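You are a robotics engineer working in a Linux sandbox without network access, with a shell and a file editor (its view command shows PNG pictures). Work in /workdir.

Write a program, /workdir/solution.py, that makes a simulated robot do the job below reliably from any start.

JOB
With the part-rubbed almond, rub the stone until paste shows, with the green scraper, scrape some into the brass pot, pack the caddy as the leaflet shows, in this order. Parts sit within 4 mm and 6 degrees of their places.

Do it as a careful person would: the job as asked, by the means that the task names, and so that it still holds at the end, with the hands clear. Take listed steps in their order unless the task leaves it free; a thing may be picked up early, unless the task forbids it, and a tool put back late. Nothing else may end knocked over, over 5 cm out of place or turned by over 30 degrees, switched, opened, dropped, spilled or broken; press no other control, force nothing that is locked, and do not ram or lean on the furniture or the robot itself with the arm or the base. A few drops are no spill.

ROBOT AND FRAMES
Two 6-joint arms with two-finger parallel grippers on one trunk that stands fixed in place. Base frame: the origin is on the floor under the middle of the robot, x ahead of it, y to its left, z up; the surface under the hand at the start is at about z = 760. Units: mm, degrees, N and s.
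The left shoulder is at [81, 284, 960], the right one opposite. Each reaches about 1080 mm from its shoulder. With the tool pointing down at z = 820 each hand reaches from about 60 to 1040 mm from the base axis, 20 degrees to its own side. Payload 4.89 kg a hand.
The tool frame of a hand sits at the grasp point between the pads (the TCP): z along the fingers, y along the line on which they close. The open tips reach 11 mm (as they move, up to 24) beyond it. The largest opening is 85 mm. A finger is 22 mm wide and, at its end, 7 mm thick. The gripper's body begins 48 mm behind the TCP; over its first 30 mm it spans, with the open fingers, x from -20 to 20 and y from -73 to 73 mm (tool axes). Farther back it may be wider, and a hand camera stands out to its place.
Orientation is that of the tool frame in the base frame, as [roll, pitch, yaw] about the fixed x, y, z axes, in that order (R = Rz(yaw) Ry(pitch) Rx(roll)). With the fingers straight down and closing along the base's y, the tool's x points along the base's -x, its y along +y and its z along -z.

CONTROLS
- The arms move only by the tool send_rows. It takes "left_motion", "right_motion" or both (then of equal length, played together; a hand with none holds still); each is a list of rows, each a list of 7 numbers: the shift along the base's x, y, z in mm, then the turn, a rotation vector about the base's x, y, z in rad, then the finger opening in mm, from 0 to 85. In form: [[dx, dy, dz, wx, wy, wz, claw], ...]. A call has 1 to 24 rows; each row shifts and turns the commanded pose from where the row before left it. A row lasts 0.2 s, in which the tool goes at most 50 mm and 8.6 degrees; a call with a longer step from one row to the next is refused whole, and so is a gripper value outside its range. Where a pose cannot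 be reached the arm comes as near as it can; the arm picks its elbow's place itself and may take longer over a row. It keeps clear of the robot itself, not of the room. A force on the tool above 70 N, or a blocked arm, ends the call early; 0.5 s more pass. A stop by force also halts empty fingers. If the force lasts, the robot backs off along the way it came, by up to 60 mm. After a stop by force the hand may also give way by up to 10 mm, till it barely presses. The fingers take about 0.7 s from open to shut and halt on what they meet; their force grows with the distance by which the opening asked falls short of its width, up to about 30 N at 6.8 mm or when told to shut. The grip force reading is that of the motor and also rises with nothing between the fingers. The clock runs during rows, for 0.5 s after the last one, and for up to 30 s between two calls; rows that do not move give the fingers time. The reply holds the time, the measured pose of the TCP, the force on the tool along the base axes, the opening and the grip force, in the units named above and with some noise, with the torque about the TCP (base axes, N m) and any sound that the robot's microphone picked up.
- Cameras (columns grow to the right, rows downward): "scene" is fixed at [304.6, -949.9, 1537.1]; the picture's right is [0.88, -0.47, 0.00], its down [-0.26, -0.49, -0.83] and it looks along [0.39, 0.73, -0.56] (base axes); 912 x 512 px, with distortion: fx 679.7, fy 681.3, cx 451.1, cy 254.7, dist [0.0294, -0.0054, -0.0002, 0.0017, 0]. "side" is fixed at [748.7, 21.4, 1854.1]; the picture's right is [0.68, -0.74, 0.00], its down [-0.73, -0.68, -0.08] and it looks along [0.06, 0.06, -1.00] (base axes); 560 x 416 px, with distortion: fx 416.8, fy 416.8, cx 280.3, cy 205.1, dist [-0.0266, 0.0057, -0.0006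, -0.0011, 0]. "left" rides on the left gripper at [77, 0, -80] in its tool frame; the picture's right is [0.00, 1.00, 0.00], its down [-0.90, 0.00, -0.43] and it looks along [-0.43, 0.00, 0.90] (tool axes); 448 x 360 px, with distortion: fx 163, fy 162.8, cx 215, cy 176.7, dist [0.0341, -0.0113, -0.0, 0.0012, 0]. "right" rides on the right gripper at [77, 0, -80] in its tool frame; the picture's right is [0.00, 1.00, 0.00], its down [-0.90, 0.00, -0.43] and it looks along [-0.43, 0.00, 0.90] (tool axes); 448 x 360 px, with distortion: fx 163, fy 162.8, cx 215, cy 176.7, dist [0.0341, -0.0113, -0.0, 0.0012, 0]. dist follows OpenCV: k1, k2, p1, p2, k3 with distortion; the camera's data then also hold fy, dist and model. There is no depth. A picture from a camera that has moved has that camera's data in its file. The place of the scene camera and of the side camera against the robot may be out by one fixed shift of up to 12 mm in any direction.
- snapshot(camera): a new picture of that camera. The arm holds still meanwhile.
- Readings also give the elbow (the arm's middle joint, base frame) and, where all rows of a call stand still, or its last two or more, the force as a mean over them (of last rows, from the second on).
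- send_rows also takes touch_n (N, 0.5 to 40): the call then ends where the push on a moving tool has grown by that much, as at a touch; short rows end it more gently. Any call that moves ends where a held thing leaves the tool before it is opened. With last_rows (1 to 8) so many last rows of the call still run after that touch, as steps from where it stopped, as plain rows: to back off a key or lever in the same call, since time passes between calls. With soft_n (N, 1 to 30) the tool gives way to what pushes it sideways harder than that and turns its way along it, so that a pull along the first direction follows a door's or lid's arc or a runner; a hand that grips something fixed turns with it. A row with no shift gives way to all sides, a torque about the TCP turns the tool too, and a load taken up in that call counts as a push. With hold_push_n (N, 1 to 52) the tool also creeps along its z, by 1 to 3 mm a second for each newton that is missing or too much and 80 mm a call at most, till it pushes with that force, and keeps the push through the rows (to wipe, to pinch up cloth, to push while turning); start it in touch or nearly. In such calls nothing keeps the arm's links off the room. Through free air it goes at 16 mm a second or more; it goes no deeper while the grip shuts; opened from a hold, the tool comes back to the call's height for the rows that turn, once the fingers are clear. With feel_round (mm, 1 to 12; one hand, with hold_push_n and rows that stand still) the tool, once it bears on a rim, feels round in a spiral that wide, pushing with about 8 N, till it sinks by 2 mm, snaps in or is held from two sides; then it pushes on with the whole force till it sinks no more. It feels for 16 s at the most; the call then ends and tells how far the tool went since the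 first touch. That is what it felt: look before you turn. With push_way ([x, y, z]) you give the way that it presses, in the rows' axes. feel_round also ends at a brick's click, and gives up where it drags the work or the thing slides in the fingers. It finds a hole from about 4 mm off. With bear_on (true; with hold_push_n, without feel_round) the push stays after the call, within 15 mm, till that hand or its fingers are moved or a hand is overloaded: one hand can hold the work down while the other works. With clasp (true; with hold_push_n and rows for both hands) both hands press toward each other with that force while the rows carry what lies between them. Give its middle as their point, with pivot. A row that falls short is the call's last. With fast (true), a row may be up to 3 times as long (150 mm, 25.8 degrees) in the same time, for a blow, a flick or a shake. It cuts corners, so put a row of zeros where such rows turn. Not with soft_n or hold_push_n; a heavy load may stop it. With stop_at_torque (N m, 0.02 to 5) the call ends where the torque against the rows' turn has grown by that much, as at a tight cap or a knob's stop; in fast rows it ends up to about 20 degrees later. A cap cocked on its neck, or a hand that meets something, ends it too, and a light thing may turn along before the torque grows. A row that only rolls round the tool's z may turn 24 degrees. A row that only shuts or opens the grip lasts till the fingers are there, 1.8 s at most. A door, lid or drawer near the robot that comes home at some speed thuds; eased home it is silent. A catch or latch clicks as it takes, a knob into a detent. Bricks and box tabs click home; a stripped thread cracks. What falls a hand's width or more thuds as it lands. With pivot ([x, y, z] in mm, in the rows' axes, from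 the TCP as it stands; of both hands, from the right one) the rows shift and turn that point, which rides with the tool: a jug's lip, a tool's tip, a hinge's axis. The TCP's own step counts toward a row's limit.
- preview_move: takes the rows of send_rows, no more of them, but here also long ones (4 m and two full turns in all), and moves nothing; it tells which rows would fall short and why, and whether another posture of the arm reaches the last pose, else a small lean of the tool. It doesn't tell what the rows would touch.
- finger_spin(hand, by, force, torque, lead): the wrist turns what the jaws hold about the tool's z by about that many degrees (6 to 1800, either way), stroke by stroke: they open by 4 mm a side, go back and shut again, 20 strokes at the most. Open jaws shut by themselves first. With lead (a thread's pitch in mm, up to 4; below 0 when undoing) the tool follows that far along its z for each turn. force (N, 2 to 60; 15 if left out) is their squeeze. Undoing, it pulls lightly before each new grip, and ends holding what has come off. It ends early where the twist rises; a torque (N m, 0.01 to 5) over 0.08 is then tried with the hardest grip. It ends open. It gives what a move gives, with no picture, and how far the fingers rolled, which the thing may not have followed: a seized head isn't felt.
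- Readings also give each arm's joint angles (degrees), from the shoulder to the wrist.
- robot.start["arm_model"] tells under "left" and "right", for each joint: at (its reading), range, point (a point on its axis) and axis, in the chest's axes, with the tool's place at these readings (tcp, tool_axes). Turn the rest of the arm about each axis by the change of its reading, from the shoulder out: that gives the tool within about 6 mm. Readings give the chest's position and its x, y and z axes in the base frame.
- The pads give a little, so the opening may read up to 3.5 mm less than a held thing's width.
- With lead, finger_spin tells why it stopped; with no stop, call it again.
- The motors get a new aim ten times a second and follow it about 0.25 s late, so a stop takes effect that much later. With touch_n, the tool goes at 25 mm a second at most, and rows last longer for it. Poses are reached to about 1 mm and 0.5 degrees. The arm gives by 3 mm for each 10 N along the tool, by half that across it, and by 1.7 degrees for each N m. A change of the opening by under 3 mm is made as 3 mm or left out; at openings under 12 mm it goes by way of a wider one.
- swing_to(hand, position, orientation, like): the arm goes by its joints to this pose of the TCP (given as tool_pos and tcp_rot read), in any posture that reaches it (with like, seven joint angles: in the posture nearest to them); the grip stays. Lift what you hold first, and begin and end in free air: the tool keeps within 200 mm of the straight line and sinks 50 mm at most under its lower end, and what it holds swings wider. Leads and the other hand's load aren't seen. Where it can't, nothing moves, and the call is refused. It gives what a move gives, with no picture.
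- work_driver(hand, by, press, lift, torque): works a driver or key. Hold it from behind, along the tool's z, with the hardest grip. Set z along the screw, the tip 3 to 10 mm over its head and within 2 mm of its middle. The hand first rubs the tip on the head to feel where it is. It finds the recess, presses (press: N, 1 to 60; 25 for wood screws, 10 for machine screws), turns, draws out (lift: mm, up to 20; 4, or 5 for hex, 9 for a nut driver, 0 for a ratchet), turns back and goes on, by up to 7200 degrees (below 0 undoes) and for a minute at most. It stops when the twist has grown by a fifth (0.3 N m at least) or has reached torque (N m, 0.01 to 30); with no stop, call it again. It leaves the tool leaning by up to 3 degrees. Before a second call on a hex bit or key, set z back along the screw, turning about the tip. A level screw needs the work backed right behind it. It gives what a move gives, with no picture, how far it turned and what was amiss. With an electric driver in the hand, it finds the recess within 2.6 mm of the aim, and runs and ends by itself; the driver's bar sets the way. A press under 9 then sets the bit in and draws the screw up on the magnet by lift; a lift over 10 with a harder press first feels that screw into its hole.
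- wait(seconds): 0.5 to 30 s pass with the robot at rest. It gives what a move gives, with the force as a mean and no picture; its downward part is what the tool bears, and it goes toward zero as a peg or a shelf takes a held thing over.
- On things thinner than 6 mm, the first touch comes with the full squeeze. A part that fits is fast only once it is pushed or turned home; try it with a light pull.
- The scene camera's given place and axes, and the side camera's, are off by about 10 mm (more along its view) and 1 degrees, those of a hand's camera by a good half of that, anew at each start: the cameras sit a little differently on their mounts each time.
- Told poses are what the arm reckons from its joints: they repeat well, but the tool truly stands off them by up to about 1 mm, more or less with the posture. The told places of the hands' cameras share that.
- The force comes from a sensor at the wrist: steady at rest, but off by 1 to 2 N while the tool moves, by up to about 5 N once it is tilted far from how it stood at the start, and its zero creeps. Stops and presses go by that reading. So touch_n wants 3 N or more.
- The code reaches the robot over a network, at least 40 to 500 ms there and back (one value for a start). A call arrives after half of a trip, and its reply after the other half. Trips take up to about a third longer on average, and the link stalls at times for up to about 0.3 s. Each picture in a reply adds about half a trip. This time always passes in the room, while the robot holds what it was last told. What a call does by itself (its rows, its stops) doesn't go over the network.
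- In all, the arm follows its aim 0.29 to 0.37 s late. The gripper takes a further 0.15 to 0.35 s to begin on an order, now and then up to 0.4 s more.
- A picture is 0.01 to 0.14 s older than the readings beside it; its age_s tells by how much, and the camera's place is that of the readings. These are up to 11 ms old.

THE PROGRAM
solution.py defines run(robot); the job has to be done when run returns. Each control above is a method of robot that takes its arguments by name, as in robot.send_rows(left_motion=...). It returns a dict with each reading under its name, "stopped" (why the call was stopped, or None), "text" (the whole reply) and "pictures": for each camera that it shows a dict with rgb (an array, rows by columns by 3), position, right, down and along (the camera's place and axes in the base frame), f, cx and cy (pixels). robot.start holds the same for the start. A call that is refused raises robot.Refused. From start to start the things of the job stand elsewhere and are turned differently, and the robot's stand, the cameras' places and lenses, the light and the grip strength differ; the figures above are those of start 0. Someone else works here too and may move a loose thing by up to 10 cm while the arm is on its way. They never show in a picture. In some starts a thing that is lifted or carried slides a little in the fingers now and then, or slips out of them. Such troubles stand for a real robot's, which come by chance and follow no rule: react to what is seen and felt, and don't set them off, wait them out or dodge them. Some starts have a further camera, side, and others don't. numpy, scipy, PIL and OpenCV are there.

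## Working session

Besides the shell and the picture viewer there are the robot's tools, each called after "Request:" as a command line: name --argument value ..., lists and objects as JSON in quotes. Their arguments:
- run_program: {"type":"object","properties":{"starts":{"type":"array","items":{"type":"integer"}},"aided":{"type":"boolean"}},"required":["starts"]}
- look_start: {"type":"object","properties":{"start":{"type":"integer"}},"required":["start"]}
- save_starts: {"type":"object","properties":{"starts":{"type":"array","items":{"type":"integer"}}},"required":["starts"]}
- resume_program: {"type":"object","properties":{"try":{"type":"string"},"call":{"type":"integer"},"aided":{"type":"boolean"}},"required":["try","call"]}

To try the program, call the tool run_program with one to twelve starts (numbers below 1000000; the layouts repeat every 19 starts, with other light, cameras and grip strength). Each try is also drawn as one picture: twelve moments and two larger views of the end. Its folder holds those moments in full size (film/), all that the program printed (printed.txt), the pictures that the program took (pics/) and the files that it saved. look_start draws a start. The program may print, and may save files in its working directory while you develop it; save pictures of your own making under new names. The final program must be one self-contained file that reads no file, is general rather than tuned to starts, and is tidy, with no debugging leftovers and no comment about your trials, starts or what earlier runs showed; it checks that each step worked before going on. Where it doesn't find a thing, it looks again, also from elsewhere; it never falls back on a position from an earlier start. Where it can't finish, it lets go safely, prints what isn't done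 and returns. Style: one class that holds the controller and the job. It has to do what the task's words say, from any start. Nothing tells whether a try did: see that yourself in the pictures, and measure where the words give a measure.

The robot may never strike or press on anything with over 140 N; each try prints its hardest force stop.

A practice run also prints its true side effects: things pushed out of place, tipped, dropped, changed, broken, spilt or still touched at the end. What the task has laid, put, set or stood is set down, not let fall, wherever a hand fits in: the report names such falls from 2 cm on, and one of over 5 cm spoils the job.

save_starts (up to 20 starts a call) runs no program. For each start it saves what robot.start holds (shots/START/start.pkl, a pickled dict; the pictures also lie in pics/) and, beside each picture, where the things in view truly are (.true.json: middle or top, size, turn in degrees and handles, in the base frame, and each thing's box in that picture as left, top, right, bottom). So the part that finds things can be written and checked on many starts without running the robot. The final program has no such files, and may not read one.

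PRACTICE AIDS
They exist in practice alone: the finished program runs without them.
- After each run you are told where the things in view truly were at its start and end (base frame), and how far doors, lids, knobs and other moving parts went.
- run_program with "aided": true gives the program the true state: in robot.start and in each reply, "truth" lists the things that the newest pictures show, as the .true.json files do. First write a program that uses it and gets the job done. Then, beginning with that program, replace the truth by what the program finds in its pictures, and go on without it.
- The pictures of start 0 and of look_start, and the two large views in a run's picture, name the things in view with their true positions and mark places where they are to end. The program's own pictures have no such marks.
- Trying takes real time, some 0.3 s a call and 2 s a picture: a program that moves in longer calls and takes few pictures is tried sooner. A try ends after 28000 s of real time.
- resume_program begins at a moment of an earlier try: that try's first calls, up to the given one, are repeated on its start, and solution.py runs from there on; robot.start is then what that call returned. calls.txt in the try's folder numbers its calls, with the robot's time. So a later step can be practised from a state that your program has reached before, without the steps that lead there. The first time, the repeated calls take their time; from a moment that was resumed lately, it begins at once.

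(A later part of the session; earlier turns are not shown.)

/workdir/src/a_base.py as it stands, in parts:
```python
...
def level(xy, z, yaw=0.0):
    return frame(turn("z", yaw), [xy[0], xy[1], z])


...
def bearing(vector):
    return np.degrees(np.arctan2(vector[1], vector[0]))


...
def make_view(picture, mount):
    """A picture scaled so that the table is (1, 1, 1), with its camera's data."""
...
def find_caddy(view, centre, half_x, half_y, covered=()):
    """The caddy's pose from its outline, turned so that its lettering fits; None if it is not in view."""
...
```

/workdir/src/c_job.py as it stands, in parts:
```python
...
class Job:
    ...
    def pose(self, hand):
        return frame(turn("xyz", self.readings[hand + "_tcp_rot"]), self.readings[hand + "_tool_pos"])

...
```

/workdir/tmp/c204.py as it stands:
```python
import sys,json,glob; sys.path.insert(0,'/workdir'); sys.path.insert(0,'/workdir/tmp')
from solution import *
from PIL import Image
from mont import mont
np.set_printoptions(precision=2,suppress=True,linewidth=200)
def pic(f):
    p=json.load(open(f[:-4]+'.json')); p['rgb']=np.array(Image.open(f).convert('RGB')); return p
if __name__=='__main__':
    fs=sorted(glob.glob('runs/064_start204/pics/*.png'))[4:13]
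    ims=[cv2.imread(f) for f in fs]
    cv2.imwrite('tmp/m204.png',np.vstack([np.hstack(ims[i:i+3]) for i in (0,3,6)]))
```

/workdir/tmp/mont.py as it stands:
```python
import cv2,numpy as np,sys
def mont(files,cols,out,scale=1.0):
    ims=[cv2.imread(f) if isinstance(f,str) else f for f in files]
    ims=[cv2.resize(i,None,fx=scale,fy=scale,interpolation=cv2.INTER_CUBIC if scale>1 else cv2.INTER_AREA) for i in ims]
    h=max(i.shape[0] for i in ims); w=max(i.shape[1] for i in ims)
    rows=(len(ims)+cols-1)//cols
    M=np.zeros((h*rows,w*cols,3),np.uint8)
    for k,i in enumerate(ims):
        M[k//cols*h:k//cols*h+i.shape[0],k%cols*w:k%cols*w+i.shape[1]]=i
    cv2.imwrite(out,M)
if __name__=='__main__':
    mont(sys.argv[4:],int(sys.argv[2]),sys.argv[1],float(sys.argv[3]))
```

View /workdir/tmp/q1.png

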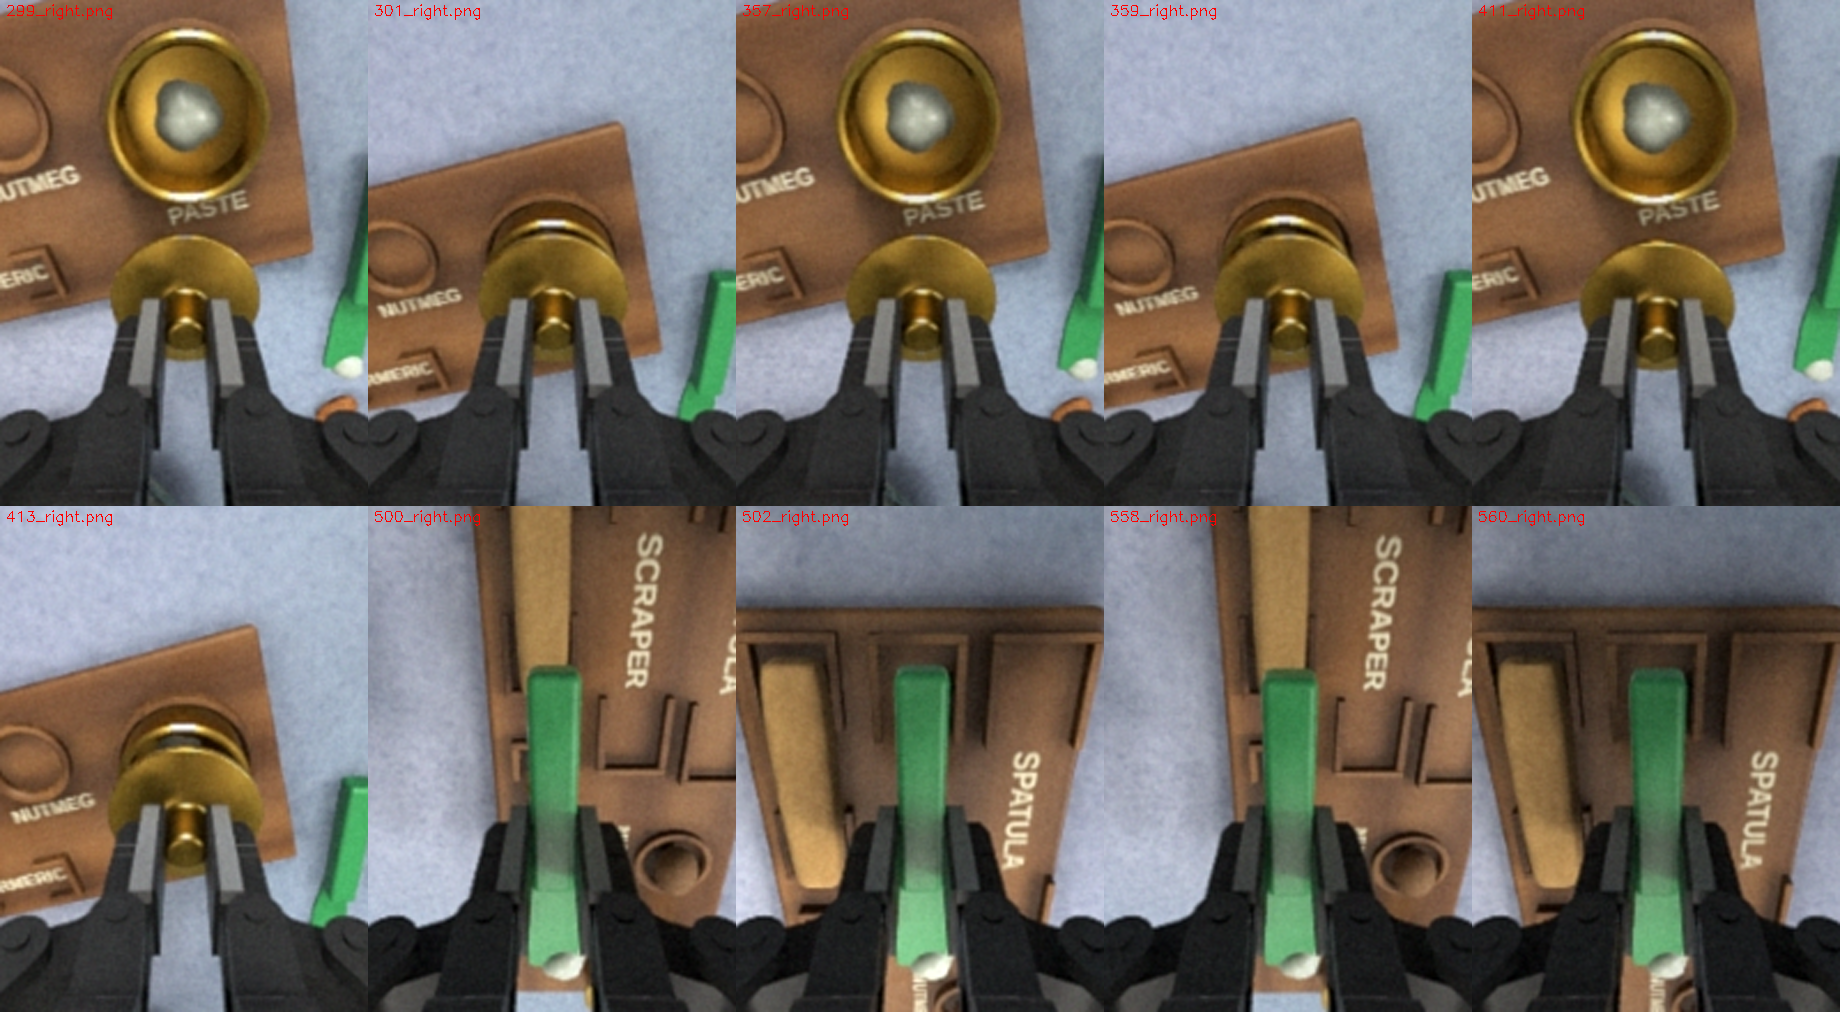

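Request:
run_program --starts '[5001,5003,5004,5007,5008,5009,5010,5012,5016,5017,5018,5021]'

```text
start 5001: the program ran to its end; ended at 1027 s after 419 calls; force stops 0; side effects: none; picture: runs/103_start5001/film.png
truly, at the start (base frame, mm): part-rubbed almond middle [884.0, -7.0, 779.0], turned 166.0 degrees; rubbing stone middle [882.0, 8.0, 769.0], turned -72.0 degrees; green scraper middle [600.0, 193.0, 767.0], turned -10.0 degrees; brass pot middle [818.0, -152.0, 773.0], turned -70.0 degrees; teak caddy middle [613.0, -37.0, 769.0], turned -70.0 degrees; face-pack spatula middle [710.0, -356.0, 764.0], turned 107.0 degrees; sandalwood stick middle [592.0, 259.0, 768.0], turned 7.0 degrees; turmeric root middle [630.0, 319.0, 767.0], turned 33.0 degrees; nutmeg middle [639.0, 373.0, 769.0], turned 23.0 degrees; pot lid middle [661.0, -251.0, 773.0], turned -91.0 degrees; small steel bowl middle [832.0, -262.0, 775.0], turned -86.0 degrees; almond middle [745.0, 349.0, 764.0], turned 34.0 degrees; almond middle [749.0, 202.0, 764.0], turned -46.0 degrees; almond middle [780.0, 269.0, 768.0], turned 109.0 degrees; wide steel bowl middle [795.0, 266.0, 776.0], turned -86.0 degrees; almond middle [797.0, 282.0, 768.0], turned 84.0 degrees
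truly, at the end (base frame, mm): part-rubbed almond middle [879.0, -29.0, 779.0], turned 169.0 degrees; rubbing stone middle [881.0, 7.0, 769.0], turned -72.0 degrees; green scraper middle [588.0, 38.0, 777.0], turned -70.0 degrees; brass pot middle [660.0, -135.0, 783.0], turned -71.0 degrees; teak caddy middle [613.0, -37.0, 769.0], turned -70.0 degrees; face-pack spatula middle [626.0, 47.0, 774.0], turned -70.0 degrees; sandalwood stick middle [546.0, 40.0, 778.0], turned -70.0 degrees; turmeric root middle [579.0, -54.0, 777.0], turned -70.0 degrees; nutmeg middle [652.0, -66.0, 779.0], turned -71.0 degrees; pot lid middle [661.0, -135.0, 803.0], turned -92.0 degrees; hand mirror middle [768.0, 590.0, 766.0], turned -78.0 degrees; almond middle [745.0, 349.0, 764.0], turned 34.0 degrees
Trying to pack the pot: the pot slipped out of the fingers
Done.

start 5003: the program ran to its end; ended at 877 s after 347 calls; force stops 0; side effects: none; picture: runs/103_start5003/film.png
truly, at the start (base frame, mm): part-rubbed almond middle [886.0, -241.0, 779.0], turned 152.0 degrees; rubbing stone middle [887.0, -227.0, 769.0], turned -86.0 degrees; green scraper middle [631.0, -20.0, 767.0], turned -6.0 degrees; brass pot middle [791.0, -370.0, 773.0], turned -94.0 degrees; teak caddy middle [604.0, -221.0, 769.0], turned -60.0 degrees; face-pack spatula middle [614.0, -547.0, 764.0], turned 13.0 degrees; sandalwood stick middle [644.0, 42.0, 768.0], turned -158.0 degrees; turmeric root middle [692.0, 118.0, 767.0], turned -23.0 degrees; nutmeg middle [660.0, 177.0, 769.0], turned -11.0 degrees; pot lid middle [628.0, -462.0, 773.0], turned -88.0 degrees; almond middle [790.0, 132.0, 764.0], turned 26.0 degrees; almond middle [775.0, -14.0, 764.0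], turned -54.0 degrees; almond middle [814.0, 48.0, 768.0], turned 101.0 degrees; small steel bowl middle [795.0, -486.0, 775.0], turned -94.0 degrees; wide steel bowl middle [829.0, 43.0, 776.0], turned -94.0 degrees; almond middle [829.0, 29.0, 768.0], turned -74.0 degrees
truly, at the end (base frame, mm): part-rubbed almond middle [881.0, -262.0, 779.0], turned 156.0 degrees; rubbing stone middle [890.0, -228.0, 769.0], turned -86.0 degrees; green scraper middle [565.0, -152.0, 777.0], turned -60.0 degrees; brass pot middle [669.0, -309.0, 783.0], turned -94.0 degrees; teak caddy middle [604.0, -221.0, 769.0], turned -60.0 degrees; face-pack spatula middle [602.0, -135.0, 774.0], turned -60.0 degrees; sandalwood stick middle [524.0, -157.0, 778.0], turned 120.0 degrees; turmeric root middle [576.0, -244.0, 777.0], turned -59.0 degrees; nutmeg middle [648.0, -241.0, 779.0], turned -61.0 degrees; pot lid middle [669.0, -308.0, 803.0], turned -88.0 degrees; right table drawer middle [623.0, -534.0, 645.0], slid to 0.0 (shut 0.0, open 300.0); small steel bowl middle [795.0, -486.0, 775.0], turned -94.0 degrees; teaspoon middle [796.0, -616.0, 767.0], turned -8.0 degrees; lid middle [836.0, -704.0, 800.0], turned -94.0 degrees; little glass jar middle [836.0, -704.0, 781.0], turned -94.0 degrees
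truly, parts that move: right table drawer slides from 0 (shut) to 300 (open) mm: 0 at the start, 0 to 0 on the way, 0 at the end
Done.

start 5004: the program ran to its end; ended at 755 s after 333 calls; force stops 0; side effects: none; picture: runs/103_start5004/film.png
truly, at the start (base frame, mm): part-rubbed almond middle [909.0, -246.0, 779.0], turned 129.0 degrees; rubbing stone middle [916.0, -234.0, 769.0], turned -109.0 degrees; green scraper middle [667.0, 4.0, 767.0], turned -3.0 degrees; brass pot middle [844.0, -373.0, 773.0], turned -104.0 degrees; teak caddy middle [655.0, -200.0, 769.0], turned -127.0 degrees; face-pack spatula middle [645.0, -519.0, 764.0], turned -169.0 degrees; sandalwood stick middle [694.0, 57.0, 768.0], turned 150.0 degrees; turmeric root middle [708.0, 131.0, 767.0], turned 19.0 degrees; nutmeg middle [736.0, 189.0, 769.0], turned -18.0 degrees; pot lid middle [703.0, -422.0, 773.0], turned -95.0 degrees; small steel bowl middle [831.0, -475.0, 775.0], turned -96.0 degrees; almond middle [833.0, -4.0, 764.0], turned -56.0 degrees; almond middle [854.0, 142.0, 764.0], turned 24.0 degrees
truly, at the end (base frame, mm): part-rubbed almond middle [892.0, -266.0, 779.0], turned 131.0 degrees; rubbing stone middle [918.0, -236.0, 769.0], turned -111.0 degrees; green scraper middle [704.0, -138.0, 777.0], turned -127.0 degrees; brass pot middle [600.0, -294.0, 783.0], turned -103.0 degrees; teak caddy middle [655.0, -200.0, 769.0], turned -127.0 degrees; face-pack spatula middle [733.0, -165.0, 774.0], turned -127.0 degrees; sandalwood stick middle [683.0, -103.0, 778.0], turned 53.0 degrees; turmeric root middle [624.0, -182.0, 777.0], turned -127.0 degrees; nutmeg middle [653.0, -251.0, 779.0], turned -128.0 degrees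; pot lid middle [600.0, -294.0, 803.0], turned -95.0 degrees; right table drawer middle [658.0, -516.0, 645.0], slid to 0.0 (shut 0.0, open 300.0); small steel bowl middle [831.0, -475.0, 775.0], turned -96.0 degrees; teaspoon middle [827.0, -606.0, 767.0], turned -10.0 degrees
truly, parts that move: right table drawer slides from 0 (shut) to 300 (open) mm: 0 at the start, 0 to 0 on the way, 0 at the end
Done.

start 5007: the program ran to its end; ended at 883 s after 426 calls; force stops 0; side effects: none; picture: runs/103_start5007/film.png
truly, at the start (base frame, mm): part-rubbed almond middle [846.0, -130.0, 779.0], turned 137.0 degrees; rubbing stone middle [851.0, -116.0, 769.0], turned -101.0 degrees; green scraper middle [667.0, 83.0, 767.0], turned -9.0 degrees; brass pot middle [816.0, -266.0, 773.0], turned -95.0 degrees; teak caddy middle [616.0, -126.0, 769.0], turned -111.0 degrees; face-pack spatula middle [676.0, -447.0, 764.0], turned 173.0 degrees; sandalwood stick middle [605.0, 152.0, 768.0], turned 31.0 degrees; turmeric root middle [657.0, 216.0, 767.0], turned -3.0 degrees; nutmeg middle [669.0, 285.0, 769.0], turned 5.0 degrees; pot lid middle [664.0, -343.0, 773.0], turned -95.0 degrees; almond middle [763.0, 100.0, 764.0], turned -50.0 degrees; almond middle [768.0, 248.0, 764.0], turned 30.0 degrees; almond middle [798.0, 165.0, 768.0], turned 105.0 degrees; wide steel bowl middle [813.0, 162.0, 776.0], turned -90.0 degrees; almond middle [814.0, 147.0, 768.0], turned -70.0 degrees; almond middle [816.0, 177.0, 768.0], turned 80.0 degrees
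truly, at the end (base frame, mm): part-rubbed almond middle [832.0, -147.0, 779.0], turned 141.0 degrees; rubbing stone middle [854.0, -116.0, 769.0], turned -101.0 degrees; green scraper middle [647.0, -53.0, 777.0], turned -111.0 degrees; brass pot middle [589.0, -231.0, 783.0], turned -96.0 degrees; teak caddy middle [616.0, -126.0, 769.0], turned -111.0 degrees; face-pack spatula middle [681.0, -71.0, 774.0], turned -111.0 degrees; sandalwood stick middle [615.0, -24.0, 778.0], turned -111.0 degrees; turmeric root middle [581.0, -116.0, 777.0], turned -111.0 degrees; nutmeg middle [629.0, -174.0, 779.0], turned -112.0 degrees; pot lid middle [589.0, -231.0, 803.0], turned -95.0 degrees; right table drawer middle [648.0, -429.0, 645.0], slid to 0.0 (shut 0.0, open 300.0); hand mirror middle [807.0, 486.0, 766.0], turned -82.0 degrees; lid middle [871.0, -583.0, 800.0], turned -90.0 degrees
truly, parts that move: right table drawer slides from 0 (shut) to 300 (open) mm: 0 at the start, 0 to 0 on the way, 0 at the end
Trying to pack the turmeric: the turmeric slipped out of the fingers
Trying to pack the scraper: the scraper does not sink into its place
Done.

start 5008: the program ran to its end; ended at 792 s after 366 calls; force stops 0; side effects: none; picture: runs/103_start5008/film.png
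truly, at the start (base frame, mm): part-rubbed almond middle [850.0, 43.0, 779.0], turned -173.0 degrees; rubbing stone middle [843.0, 56.0, 769.0], turned -51.0 degrees; green scraper middle [520.0, 149.0, 767.0], turned -153.0 degrees; brass pot middle [737.0, -158.0, 773.0], turned -104.0 degrees; teak caddy middle [603.0, -62.0, 769.0], turned -88.0 degrees; face-pack spatula middle [651.0, -345.0, 764.0], turned 8.0 degrees; sandalwood stick middle [560.0, 254.0, 768.0], turned -163.0 degrees; turmeric root middle [599.0, 316.0, 767.0], turned -17.0 degrees; nutmeg middle [592.0, 366.0, 769.0], turned -10.0 degrees; pot lid middle [688.0, -268.0, 773.0], turned -71.0 degrees; almond middle [689.0, 350.0, 764.0], turned 37.0 degrees; almond middle [745.0, 286.0, 768.0], turned 87.0 degrees; hand mirror middle [701.0, 592.0, 766.0], turned -75.0 degrees; wide steel bowl middle [744.0, 270.0, 776.0], turned -83.0 degrees; almond middle [728.0, 271.0, 768.0], turned 112.0 degrees; almond middle [764.0, 271.0, 768.0], turned -78.0 degrees
truly, at the end (base frame, mm): part-rubbed almond middle [855.0, 22.0, 779.0], turned -178.0 degrees; rubbing stone middle [844.0, 56.0, 769.0], turned -51.0 degrees; green scraper middle [602.0, 18.0, 777.0], turned -88.0 degrees; brass pot middle [619.0, -170.0, 783.0], turned -103.0 degrees; teak caddy middle [603.0, -62.0, 769.0], turned -88.0 degrees; face-pack spatula middle [642.0, 14.0, 774.0], turned -88.0 degrees; sandalwood stick middle [563.0, 32.0, 778.0], turned 91.0 degrees; turmeric root middle [568.0, -68.0, 777.0], turned -88.0 degrees; nutmeg middle [635.0, -101.0, 779.0], turned -88.0 degrees; pot lid middle [619.0, -169.0, 803.0], turned -62.0 degrees; hand mirror middle [701.0, 592.0, 766.0], turned -75.0 degrees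; almond middle [689.0, 350.0, 764.0], turned 37.0 degrees
truly, parts that move: right table drawer slides from 0 (shut) to 300 (open) mm: 0 at the start, 0 to 0 on the way, 0 at the end; left table drawer slides from 0 (shut) to 300 (open) mm: 0 at the start, 0 to 0 on the way, 0 at the end
Trying to pack the lid: the lid slipped out of the fingers
Done.

start 5009: the program ran to its end; ended at 756 s after 347 calls; force stops 0; side effects: none; picture: runs/103_start5009/film.png
truly, at the start (base frame, mm): part-rubbed almond middle [806.0, -218.0, 779.0], turned 145.0 degrees; rubbing stone middle [809.0, -204.0, 769.0], turned -93.0 degrees; green scraper middle [518.0, 16.0, 767.0], turned 95.0 degrees; brass pot middle [716.0, -367.0, 773.0], turned -85.0 degrees; teak caddy middle [561.0, -225.0, 769.0], turned -99.0 degrees; face-pack spatula middle [527.0, -519.0, 764.0], turned 95.0 degrees; sandalwood stick middle [608.0, 44.0, 768.0], turned 6.0 degrees; turmeric root middle [605.0, 128.0, 767.0], turned -15.0 degrees; nutmeg middle [582.0, 177.0, 769.0], turned 13.0 degrees; pot lid middle [620.0, -447.0, 773.0], turned -91.0 degrees; small steel bowl middle [735.0, -467.0, 775.0], turned -92.0 degrees; teaspoon middle [741.0, -597.0, 767.0], turned -6.0 degrees; lid middle [783.0, -683.0, 800.0], turned -92.0 degrees; little glass jar middle [783.0, -683.0, 781.0], turned -92.0 degrees; almond middle [711.0, 151.0, 764.0], turned 28.0 degrees; almond middle [700.0, 4.0, 764.0], turned -52.0 degrees
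truly, at the end (base frame, mm): part-rubbed almond middle [796.0, -235.0, 779.0], turned 148.0 degrees; rubbing stone middle [811.0, -204.0, 769.0], turned -93.0 degrees; green scraper middle [575.0, -147.0, 777.0], turned -98.0 degrees; brass pot middle [557.0, -333.0, 783.0], turned -85.0 degrees; teak caddy middle [561.0, -225.0, 769.0], turned -99.0 degrees; face-pack spatula middle [613.0, -156.0, 774.0], turned -99.0 degrees; sandalwood stick middle [539.0, -125.0, 778.0], turned -99.0 degrees; turmeric root middle [524.0, -224.0, 777.0], turned -98.0 degrees; nutmeg middle [582.0, -268.0, 779.0], turned -99.0 degrees; pot lid middle [556.0, -333.0, 803.0], turned -91.0 degrees; small steel bowl middle [735.0, -467.0, 775.0], turned -92.0 degrees; teaspoon middle [741.0, -597.0, 767.0], turned -6.0 degrees; lid middle [783.0, -683.0, 800.0], turned -92.0 degrees; little glass jar middle [783.0, -683.0, 781.0], turned -92.0 degrees; sponge middle [738.0, -842.0, 776.0]; hand mirror middle [758.0, 388.0, 766.0], turned -84.0 degrees
Done.

start 5010: the program ran to its end; ended at 909 s after 354 calls; force stops 0; side effects: none; picture: runs/103_start5010/film.png
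truly, at the start (base frame, mm): part-rubbed almond middle [886.0, -120.0, 779.0], turned 136.0 degrees; rubbing stone middle [892.0, -106.0, 769.0], turned -102.0 degrees; green scraper middle [664.0, 46.0, 767.0], turned 155.0 degrees; brass pot middle [835.0, -297.0, 773.0], turned -98.0 degrees; teak caddy middle [643.0, -166.0, 769.0], turned -113.0 degrees; face-pack spatula middle [704.0, -491.0, 764.0], turned 0.0 degrees; sandalwood stick middle [676.0, 114.0, 768.0], turned 177.0 degrees; turmeric root middle [706.0, 183.0, 767.0], turned 5.0 degrees; nutmeg middle [699.0, 224.0, 769.0], turned -16.0 degrees; pot lid middle [699.0, -404.0, 773.0], turned -99.0 degrees; small steel bowl middle [837.0, -414.0, 775.0], turned -90.0 degrees; teaspoon middle [847.0, -544.0, 767.0], turned -4.0 degrees; almond middle [790.0, 202.0, 764.0], turned 30.0 degrees; almond middle [820.0, 120.0, 768.0], turned 105.0 degrees; wide steel bowl middle [835.0, 116.0, 776.0], turned -90.0 degrees; almond middle [838.0, 132.0, 768.0], turned 80.0 degrees
truly, at the end (base frame, mm): part-rubbed almond middle [875.0, -137.0, 779.0], turned 140.0 degrees; rubbing stone middle [893.0, -107.0, 769.0], turned -102.0 degrees; green scraper middle [675.0, -94.0, 777.0], turned -113.0 degrees; brass pot middle [611.0, -271.0, 783.0], turned -98.0 degrees; teak caddy middle [643.0, -166.0, 769.0], turned -113.0 degrees; face-pack spatula middle [709.0, -112.0, 774.0], turned -113.0 degrees; sandalwood stick middle [645.0, -64.0, 778.0], turned 67.0 degrees; turmeric root middle [606.0, -155.0, 777.0], turned -113.0 degrees; nutmeg middle [652.0, -215.0, 779.0], turned -114.0 degrees; pot lid middle [610.0, -271.0, 803.0], turned -100.0 degrees; right table drawer middle [669.0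, -474.0, 645.0], slid to 0.0 (shut 0.0, open 300.0)
truly, parts that move: right table drawer slides from 0 (shut) to 300 (open) mm: 0 at the start, 0 to 0 on the way, 0 at the end
Done.

start 5012: the program ran to its end; ended at 972 s after 411 calls; force stops 0; side effects: none; picture: runs/103_start5012/film.png
truly, at the start (base frame, mm): part-rubbed almond middle [853.0, -51.0, 779.0], turned 141.0 degrees; rubbing stone middle [857.0, -37.0, 769.0], turned -97.0 degrees; green scraper middle [602.0, 102.0, 767.0], turned -179.0 degrees; brass pot middle [791.0, -257.0, 773.0], turned -93.0 degrees; teak caddy middle [673.0, -91.0, 769.0], turned -93.0 degrees; face-pack spatula middle [603.0, -411.0, 764.0], turned -61.0 degrees; sandalwood stick middle [693.0, 171.0, 768.0], turned 13.0 degrees; turmeric root middle [692.0, 232.0, 767.0], turned -21.0 degrees; nutmeg middle [677.0, 284.0, 769.0], turned -14.0 degrees; pot lid middle [631.0, -293.0, 773.0], turned -86.0 degrees; small steel bowl middle [803.0, -340.0, 775.0], turned -93.0 degrees; teaspoon middle [807.0, -470.0, 767.0], turned -7.0 degrees; lid middle [848.0, -557.0, 800.0], turned -93.0 degrees; little glass jar middle [848.0, -557.0, 781.0], turned -93.0 degrees; right table drawer middle [632.0, -392.0, 645.0], slid to 0.0 (shut 0.0, open 300.0); almond middle [774.0, 130.0, 764.0], turned -53.0 degrees
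truly, at the end (base frame, mm): part-rubbed almond middle [841.0, -69.0, 779.0], turned 144.0 degrees; rubbing stone middle [858.0, -37.0, 769.0], turned -97.0 degrees; green scraper middle [680.0, -14.0, 777.0], turned -92.0 degrees; brass pot middle [681.0, -200.0, 783.0], turned -93.0 degrees; teak caddy middle [673.0, -91.0, 769.0], turned -93.0 degrees; face-pack spatula middle [718.0, -19.0, 774.0], turned -92.0 degrees; sandalwood stick middle [641.0, 6.0, 778.0], turned -93.0 degrees; turmeric root middle [636.0, -94.0, 777.0], turned -92.0 degrees; nutmeg middle [699.0, -132.0, 779.0], turned -94.0 degrees; pot lid middle [681.0, -200.0, 803.0], turned -86.0 degrees; sponge middle [801.0, -715.0, 776.0]; lid middle [848.0, -557.0, 800.0], turned -93.0 degrees; right table drawer middle [632.0, -392.0, 645.0], slid to 0.0 (shut 0.0, open 300.0); little glass jar middle [848.0, -557.0, 781.0], turned -93.0 degrees; teaspoon middle [807.0, -470.0, 767.0], turned -7.0 degrees
truly, parts that move: right table drawer slides from 0 (shut) to 300 (open) mm: 0 at the start, 0 to 0 on the way, 0 at the end
Trying to pack the spatula: the spatula does not sink into its place
Done.

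start 5016: the program ran to its end; ended at 901 s after 367 calls; force stops 0; side effects: none; picture: runs/103_start5016/film.png
truly, at the start (base frame, mm): part-rubbed almond middle [961.0, 70.0, 779.0], turned 171.0 degrees; rubbing stone middle [958.0, 85.0, 769.0], turned -67.0 degrees; green scraper middle [708.0, 241.0, 767.0], turned 0.0 degrees; brass pot middle [893.0, -111.0, 773.0], turned -72.0 degrees; teak caddy middle [707.0, 11.0, 769.0], turned -106.0 degrees; face-pack spatula middle [694.0, -299.0, 764.0], turned 83.0 degrees; sandalwood stick middle [670.0, 304.0, 768.0], turned 15.0 degrees; turmeric root middle [709.0, 369.0, 767.0], turned 26.0 degrees; nutmeg middle [697.0, 415.0, 769.0], turned -7.0 degrees; pot lid middle [798.0, -243.0, 773.0], turned -61.0 degrees; almond middle [832.0, 394.0, 764.0], turned 33.0 degrees; almond middle [833.0, 247.0, 764.0], turned -47.0 degrees; almond middle [865.0, 313.0, 768.0], turned 108.0 degrees; left table drawer middle [711.0, 343.0, 645.0], slid to 0.0 (shut 0.0, open 300.0)
truly, at the end (base frame, mm): part-rubbed almond middle [964.0, 109.0, 779.0], turned 175.0 degrees; rubbing stone middle [959.0, 87.0, 769.0], turned -69.0 degrees; green scraper middle [730.0, 87.0, 777.0], turned -105.0 degrees; brass pot middle [688.0, -97.0, 783.0], turned -75.0 degrees; teak caddy middle [707.0, 11.0, 769.0], turned -106.0 degrees; face-pack spatula middle [766.0, 70.0, 774.0], turned -105.0 degrees; sandalwood stick middle [696.0, 113.0, 778.0], turned -106.0 degrees; turmeric root middle [671.0, 17.0, 777.0], turned -106.0 degrees; nutmeg middle [721.0, -36.0, 779.0], turned -106.0 degrees; pot lid middle [689.0, -97.0, 803.0], turned -61.0 degrees
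truly, parts that move: left table drawer slides from 0 (shut) to 300 (open) mm: 0 at the start, 0 to 0 on the way, 0 at the end; right table drawer slides from 0 (shut) to 300 (open) mm: 0 at the start, 0 to 0 on the way, 0 at the end
Done.

start 5017: the program ran to its end; ended at 927 s after 417 calls; force stops 0; side effects: none; picture: runs/103_start5017/film.png
truly, at the start (base frame, mm): part-rubbed almond middle [973.0, 1.0, 779.0], turned 157.0 degrees; rubbing stone middle [974.0, 16.0, 769.0], turned -81.0 degrees; green scraper middle [736.0, 148.0, 767.0], turned -174.0 degrees; brass pot middle [899.0, -197.0, 773.0], turned -91.0 degrees; teak caddy middle [758.0, -52.0, 769.0], turned -90.0 degrees; face-pack spatula middle [769.0, -372.0, 764.0], turned 163.0 degrees; sandalwood stick middle [716.0, 233.0, 768.0], turned -10.0 degrees; turmeric root middle [742.0, 297.0, 767.0], turned 19.0 degrees; nutmeg middle [722.0, 349.0, 769.0], turned 7.0 degrees; pot lid middle [848.0, -283.0, 773.0], turned -81.0 degrees; almond middle [856.0, 332.0, 764.0], turned 36.0 degrees; almond middle [867.0, 185.0, 764.0], turned -44.0 degrees; almond middle [895.0, 253.0, 768.0], turned 111.0 degrees; wide steel bowl middle [910.0, 251.0, 776.0], turned -84.0 degrees; almond middle [911.0, 267.0, 768.0], turned 86.0 degrees; almond middle [912.0, 237.0, 768.0], turned -64.0 degrees
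truly, at the end (base frame, mm): part-rubbed almond middle [985.0, 47.0, 779.0], turned 161.0 degrees; rubbing stone middle [971.0, 18.0, 769.0], turned -89.0 degrees; green scraper middle [728.0, 25.0, 777.0], turned -93.0 degrees; brass pot middle [728.0, -161.0, 783.0], turned -95.0 degrees; teak caddy middle [722.0, -52.0, 769.0], turned -93.0 degrees; face-pack spatula middle [767.0, 21.0, 774.0], turned -93.0 degrees; sandalwood stick middle [690.0, 45.0, 778.0], turned -93.0 degrees; turmeric root middle [686.0, -54.0, 777.0], turned -93.0 degrees; nutmeg middle [748.0, -94.0, 779.0], turned -94.0 degrees; pot lid middle [729.0, -161.0, 803.0], turned -81.0 degrees
truly, parts that move: right table drawer slides from 0 (shut) to 300 (open) mm: 0 at the start, 0 to 0 on the way, 0 at the end; left table drawer slides from 0 (shut) to 300 (open) mm: 0 at the start, 0 to 0 on the way, 0 at the end
Trying to rub the stone: the stone creeps away under the fingertips
Done.

start 5018: the program ran to its end; ended at 993 s after 480 calls; force stops 0; side effects: none; picture: runs/103_start5018/film.png
truly, at the start (base frame, mm): part-rubbed almond middle [874.0, -19.0, 779.0], turned -175.0 degrees; rubbing stone middle [868.0, -6.0, 769.0], turned -53.0 degrees; green scraper middle [632.0, 135.0, 767.0], turned -14.0 degrees; brass pot middle [783.0, -191.0, 773.0], turned -80.0 degrees; teak caddy middle [608.0, -102.0, 769.0], turned 71.0 degrees; face-pack spatula middle [721.0, -397.0, 764.0], turned -4.0 degrees; sandalwood stick middle [646.0, 201.0, 768.0], turned 11.0 degrees; turmeric root middle [590.0, 239.0, 767.0], turned 23.0 degrees; nutmeg middle [620.0, 296.0, 769.0], turned -27.0 degrees; pot lid middle [687.0, -313.0, 773.0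], turned -86.0 degrees; almond middle [732.0, 291.0, 764.0], turned 37.0 degrees; almond middle [771.0, 212.0, 768.0], turned 112.0 degrees; wide steel bowl middle [787.0, 210.0, 776.0], turned -83.0 degrees; almond middle [744.0, 144.0, 764.0], turned -43.0 degrees; almond middle [788.0, 227.0, 768.0], turned 87.0 degrees; almond middle [789.0, 197.0, 768.0], turned -63.0 degrees
truly, at the end (base frame, mm): part-rubbed almond middle [880.0, -37.0, 779.0], turned -170.0 degrees; rubbing stone middle [868.0, -5.0, 769.0], turned -51.0 degrees; green scraper middle [620.0, -477.0, 777.0], turned 67.0 degrees; brass pot middle [686.0, -302.0, 783.0], turned -80.0 degrees; teak caddy middle [654.0, -405.0, 769.0], turned 67.0 degrees; face-pack spatula middle [587.0, -457.0, 774.0], turned 67.0 degrees; sandalwood stick middle [650.0, -507.0, 778.0], turned 67.0 degrees; turmeric root middle [689.0, -416.0, 777.0], turned 67.0 degrees; nutmeg middle [644.0, -357.0, 779.0], turned 67.0 degrees; pot lid middle [686.0, -306.0, 807.0], turned -84.0 degrees; hand mirror middle [744.0, 532.0, 766.0], turned -75.0 degrees
truly, parts that move: left table drawer slides from 0 (shut) to 300 (open) mm: 0 at the start, 0 to 0 on the way, 0 at the end
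Trying to pack the pot: the pot does not sink into its place
Trying to pack the lid: the lid does not sink into its place
Done.

start 5021: the program ran to its end; ended at 811 s after 351 calls; force stops 0; side effects: none; picture: runs/103_start5021/film.png
truly, at the start (base frame, mm): part-rubbed almond middle [900.0, -176.0, 779.0], turned 122.0 degrees; rubbing stone middle [908.0, -164.0, 769.0], turned -116.0 degrees; green scraper middle [720.0, 11.0, 767.0], turned 1.0 degrees; brass pot middle [804.0, -363.0, 773.0], turned -68.0 degrees; teak caddy middle [628.0, -182.0, 769.0], turned 105.0 degrees; face-pack spatula middle [598.0, -519.0, 764.0], turned 154.0 degrees; sandalwood stick middle [699.0, 73.0, 768.0], turned -21.0 degrees; turmeric root middle [741.0, 133.0, 767.0], turned 7.0 degrees; nutmeg middle [696.0, 188.0, 769.0], turned -30.0 degrees; pot lid middle [688.0, -416.0, 773.0], turned -111.0 degrees; almond middle [834.0, 160.0, 764.0], turned 24.0 degrees; almond middle [813.0, 14.0, 764.0], turned -56.0 degrees; left table drawer middle [707.0, 126.0, 645.0], slid to 0.0 (shut 0.0, open 300.0); almond middle [855.0, 75.0, 768.0], turned 99.0 degrees; wide steel bowl middle [870.0, 70.0, 776.0], turned -96.0 degrees; almond middle [874.0, 85.0, 768.0], turned 74.0 degrees
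truly, at the end (base frame, mm): part-rubbed almond middle [882.0, -194.0, 779.0], turned 126.0 degrees; rubbing stone middle [909.0, -168.0, 769.0], turned -118.0 degrees; green scraper middle [647.0, -257.0, 777.0], turned 106.0 degrees; brass pot middle [587.0, -80.0, 783.0], turned -68.0 degrees; teak caddy middle [628.0, -182.0, 769.0], turned 105.0 degrees; face-pack spatula middle [608.0, -264.0, 774.0], turned 106.0 degrees; sandalwood stick middle [689.0, -262.0, 778.0], turned 105.0 degrees; turmeric root middle [662.0, -167.0, 777.0], turned 106.0 degrees; nutmeg middle [590.0, -149.0, 779.0], turned 106.0 degrees; pot lid middle [588.0, -80.0, 803.0], turned -111.0 degrees; right table drawer middle [644.0, -501.0, 645.0], slid to 0.0 (shut 0.0, open 300.0); teaspoon middle [814.0, -588.0, 767.0], turned -10.0 degrees; small steel bowl middle [817.0, -458.0, 775.0], turned -96.0 degrees; lid middle [850.0, -677.0, 800.0], turned -96.0 degrees
truly, parts that move: left table drawer slides from 0 (shut) to 300 (open) mm: 0 at the start, 0 to 0 on the way, 0 at the end; right table drawer slides from 0 (shut) to 300 (open) mm: 0 at the start, 0 to 0 on the way, 0 at the end
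Done.
```

View /workdir/runs/103_start5018/film.png

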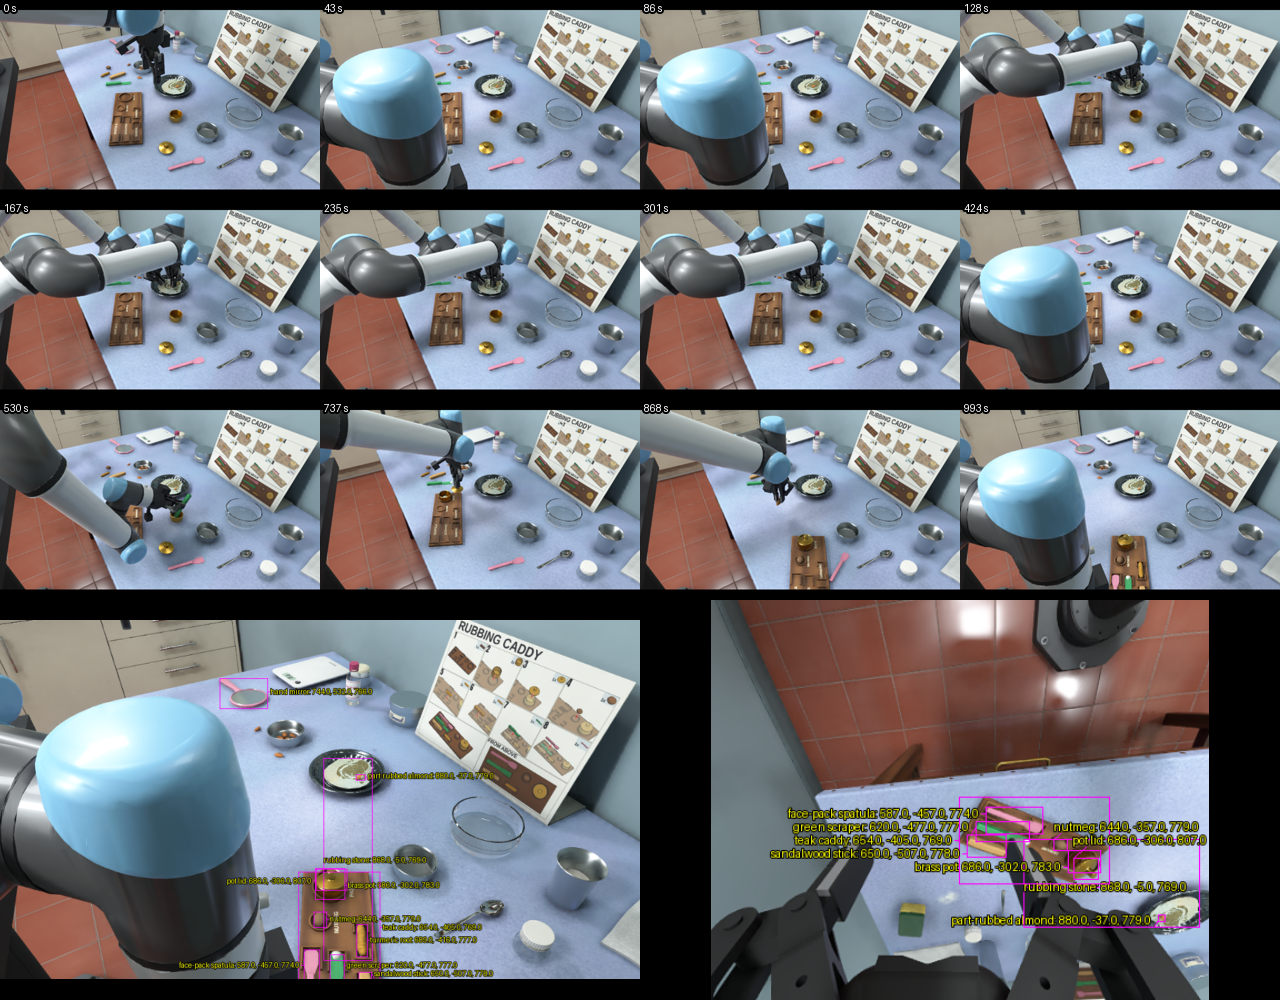

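```bash
cd /workdir; cat > tmp/q1.py <<'E'
from c204 import *
fs=sorted(glob.glob('runs/103_start5018/pics/*.png'))[4:]
for f in fs:
    v=make_view(pic(f),np.zeros(6)); C=find_caddy(v,level((630,-250),760),300,350); print(f[-14:],v.pose[:3,3],None if C is None else (C[:2,3],round(bearing(C[:,0]))))
E
python3 tmp/q1.py
```

```text
/003_right.png [ 584.6  -88.9 1009.9] (array([ 607.48, -107.79]), 71)
s/007_left.png [ 590.6 -101.7  935.4] (array([606.7 , -98.95]), 72)
s/010_left.png [ 583.1 -180.8  934.5] (array([ 602.69, -107.53]), 71)
s/012_left.png [ 590.  -109.5  934.2] (array([ 604.45, -102.43]), 72)
s/015_left.png [630.8 -34.3 934.7] (array([612.73, -97.34]), 72)
/019_right.png [591.5 -95.2 935.5] (array([ 608.04, -108.09]), 71)
/021_right.png [ 583.4 -174.9  935.9] (array([ 613.65, -103.67]), 71)
/024_right.png [ 591.1 -103.   934.9] (array([ 610.68, -107.33]), 71)
/026_right.png [632.7 -28.5 934.8] (array([601.76, -99.67]), 71)
s/030_left.png [872.  -7. 950.] None
/034_right.png [ 730.    -7.6 1040.1] (array([ 606.44, -108.78]), 71)
s/044_left.png [831.1  -6.6 948.9] None
/053_right.png [785.1 -23.  917.2] None
/080_right.png [784.7 -16.2 917.5] None
/109_right.png [784.8 -16.6 917.6] None
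/145_right.png [784.2 -17.3 917. ] None
/180_right.png [787.6 -45.9 916.6] None
s/187_left.png [841.9 -13.5 949.1] None
/191_right.png [ 662.7 -321.   936.1] None
/193_right.png [ 760.2 -194.3  935.1] None
/195_right.png [642.9 144.7 935.3] None
/197_right.png [698.2 118.  890.7] None
/203_right.png [829.5 -84.7 924.2] None
/223_right.png [ 765.4 -237.3  935.5] None
/225_right.png [ 684.5 -195.2  846.4] None
/233_right.png [ 767.2 -236.5  935.5] None
/235_right.png [ 685.6 -195.1  847.6] None
/243_right.png [ 767.7 -235.8  935.2] None
/245_right.png [ 688.2 -196.1  847.5] None
/253_right.png [ 769.9 -237.1  935.3] None
s/268_left.png [840.1 -13.5 950. ] None
/275_right.png [881.8 -17.1 950.2] (array([604.61, -91.9 ]), 71)
/278_right.png [ 770.2 -190.2  935.2] None
/281_right.png [ 711.9 -190.7  893. ] None
/286_right.png [612.9   4.2 926. ] (array([634.46, -34.82]), 71)
/288_right.png [556.3   4.9 904.5] (array([628.18, -54.41]), 71)
/332_right.png [ 593.2  -96.2 1010.7] (array([ 606.03, -110.14]), 71)
/334_right.png [ 772.3 -191.3  934.8] None
/336_right.png [ 712.7 -192.5  893. ] None
/341_right.png [609.7   3.9 925. ] (array([613.13, -94.39]), 71)
/343_right.png [552.6   2.4 904.2] (array([624.8 , -59.93]), 71)
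/349_right.png [611.1   2.4 933.6] (array([ 607.86, -110.1 ]), 71)
/351_right.png [ 661.5 -318.9  935.5] None
/354_right.png [ 610.8 -312.8  898.7] None
/360_right.png [611.8   1.1 926.1] (array([ 607.99, -110.3 ]), 71)
/362_right.png [552.5   2.2 927.4] (array([613.09, -94.38]), 71)
/409_right.png [ 590.1  -98.1 1011.1] (array([ 653.11, -410.17]), 67)
/411_right.png [ 679.4 -301.6 1009.4] (array([ 654.39, -411.3 ]), 67)
/413_right.png [ 670.4 -293.7  934.1] (array([ 654.1 , -411.36]), 66)
/416_right.png [631.5 324.9 933.4] None
/420_right.png [531.2 313.3 879.4] None
/429_right.png [ 643.1 -371.2  936.4] (array([ 694.65, -324.84]), 67)
/431_right.png [ 631.5 -444.4  882.9] (array([ 684.12, -349.61]), -113)
/437_right.png [ 642.7 -373.8  934.3] (array([ 688.6 , -339.38]), -114)
/439_right.png [567.  264.2 935. ] None
/442_right.png [519.6 209.9 890.9] None
/451_right.png [ 681.5 -430.2  934.4] (array([ 685.3 , -350.13]), -114)
/453_right.png [ 659.8 -485.4  895.8] (array([ 670.42, -385.19]), 67)
/459_right.png [ 682.  -430.6  933.8] (array([ 685.32, -350.14]), -114)
/461_right.png [628.  237.7 936.6] None
/463_right.png [629.  197.3 935. ] None
/467_right.png [571.6 185.1 890.6] None
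/473_right.png [ 671.9 -534.5  924.8] (array([ 662.02, -405.06]), 67)
/476_right.png [ 622.1 -579.   894.7] (array([ 662.41, -404.35]), 67)
/484_right.png [ 643.1 -523.4  934.5] (array([ 661.52, -405.27]), 67)
/486_right.png [617.6 140.3 935.2] None
/488_right.png [690.5  87.7 935. ] None
/492_right.png [624.2 103.3 890.6] None
/498_right.png [ 647.9 -504.5  927.1] (array([ 661.54, -405.17]), 66)
/500_right.png [ 587.4 -553.1  893.7] (array([ 661.79, -404.8 ]), 66)
/508_right.png [ 614.5 -492.3  933.5] (array([ 661.38, -405.65]), 66)
/511_right.png [ 700.7 -398.5  935.6] (array([ 656.46, -411.89]), 66)
/513_right.png [ 740.2 -430.4  934.8] (array([ 680.74, -360.33]), -113)
/515_right.png [ 685.4 -468.4  890.2] (array([ 674.79, -375.68]), -113)
/520_right.png [ 611.4 -489.1  924.6] (array([ 660.91, -405.18]), -114)
/522_right.png [ 552.8 -533.2  894.7] (array([ 664.69, -407.24]), -116)
/530_right.png [ 579.2 -473.1  934.4] (array([ 660.5 , -405.14]), 66)
```

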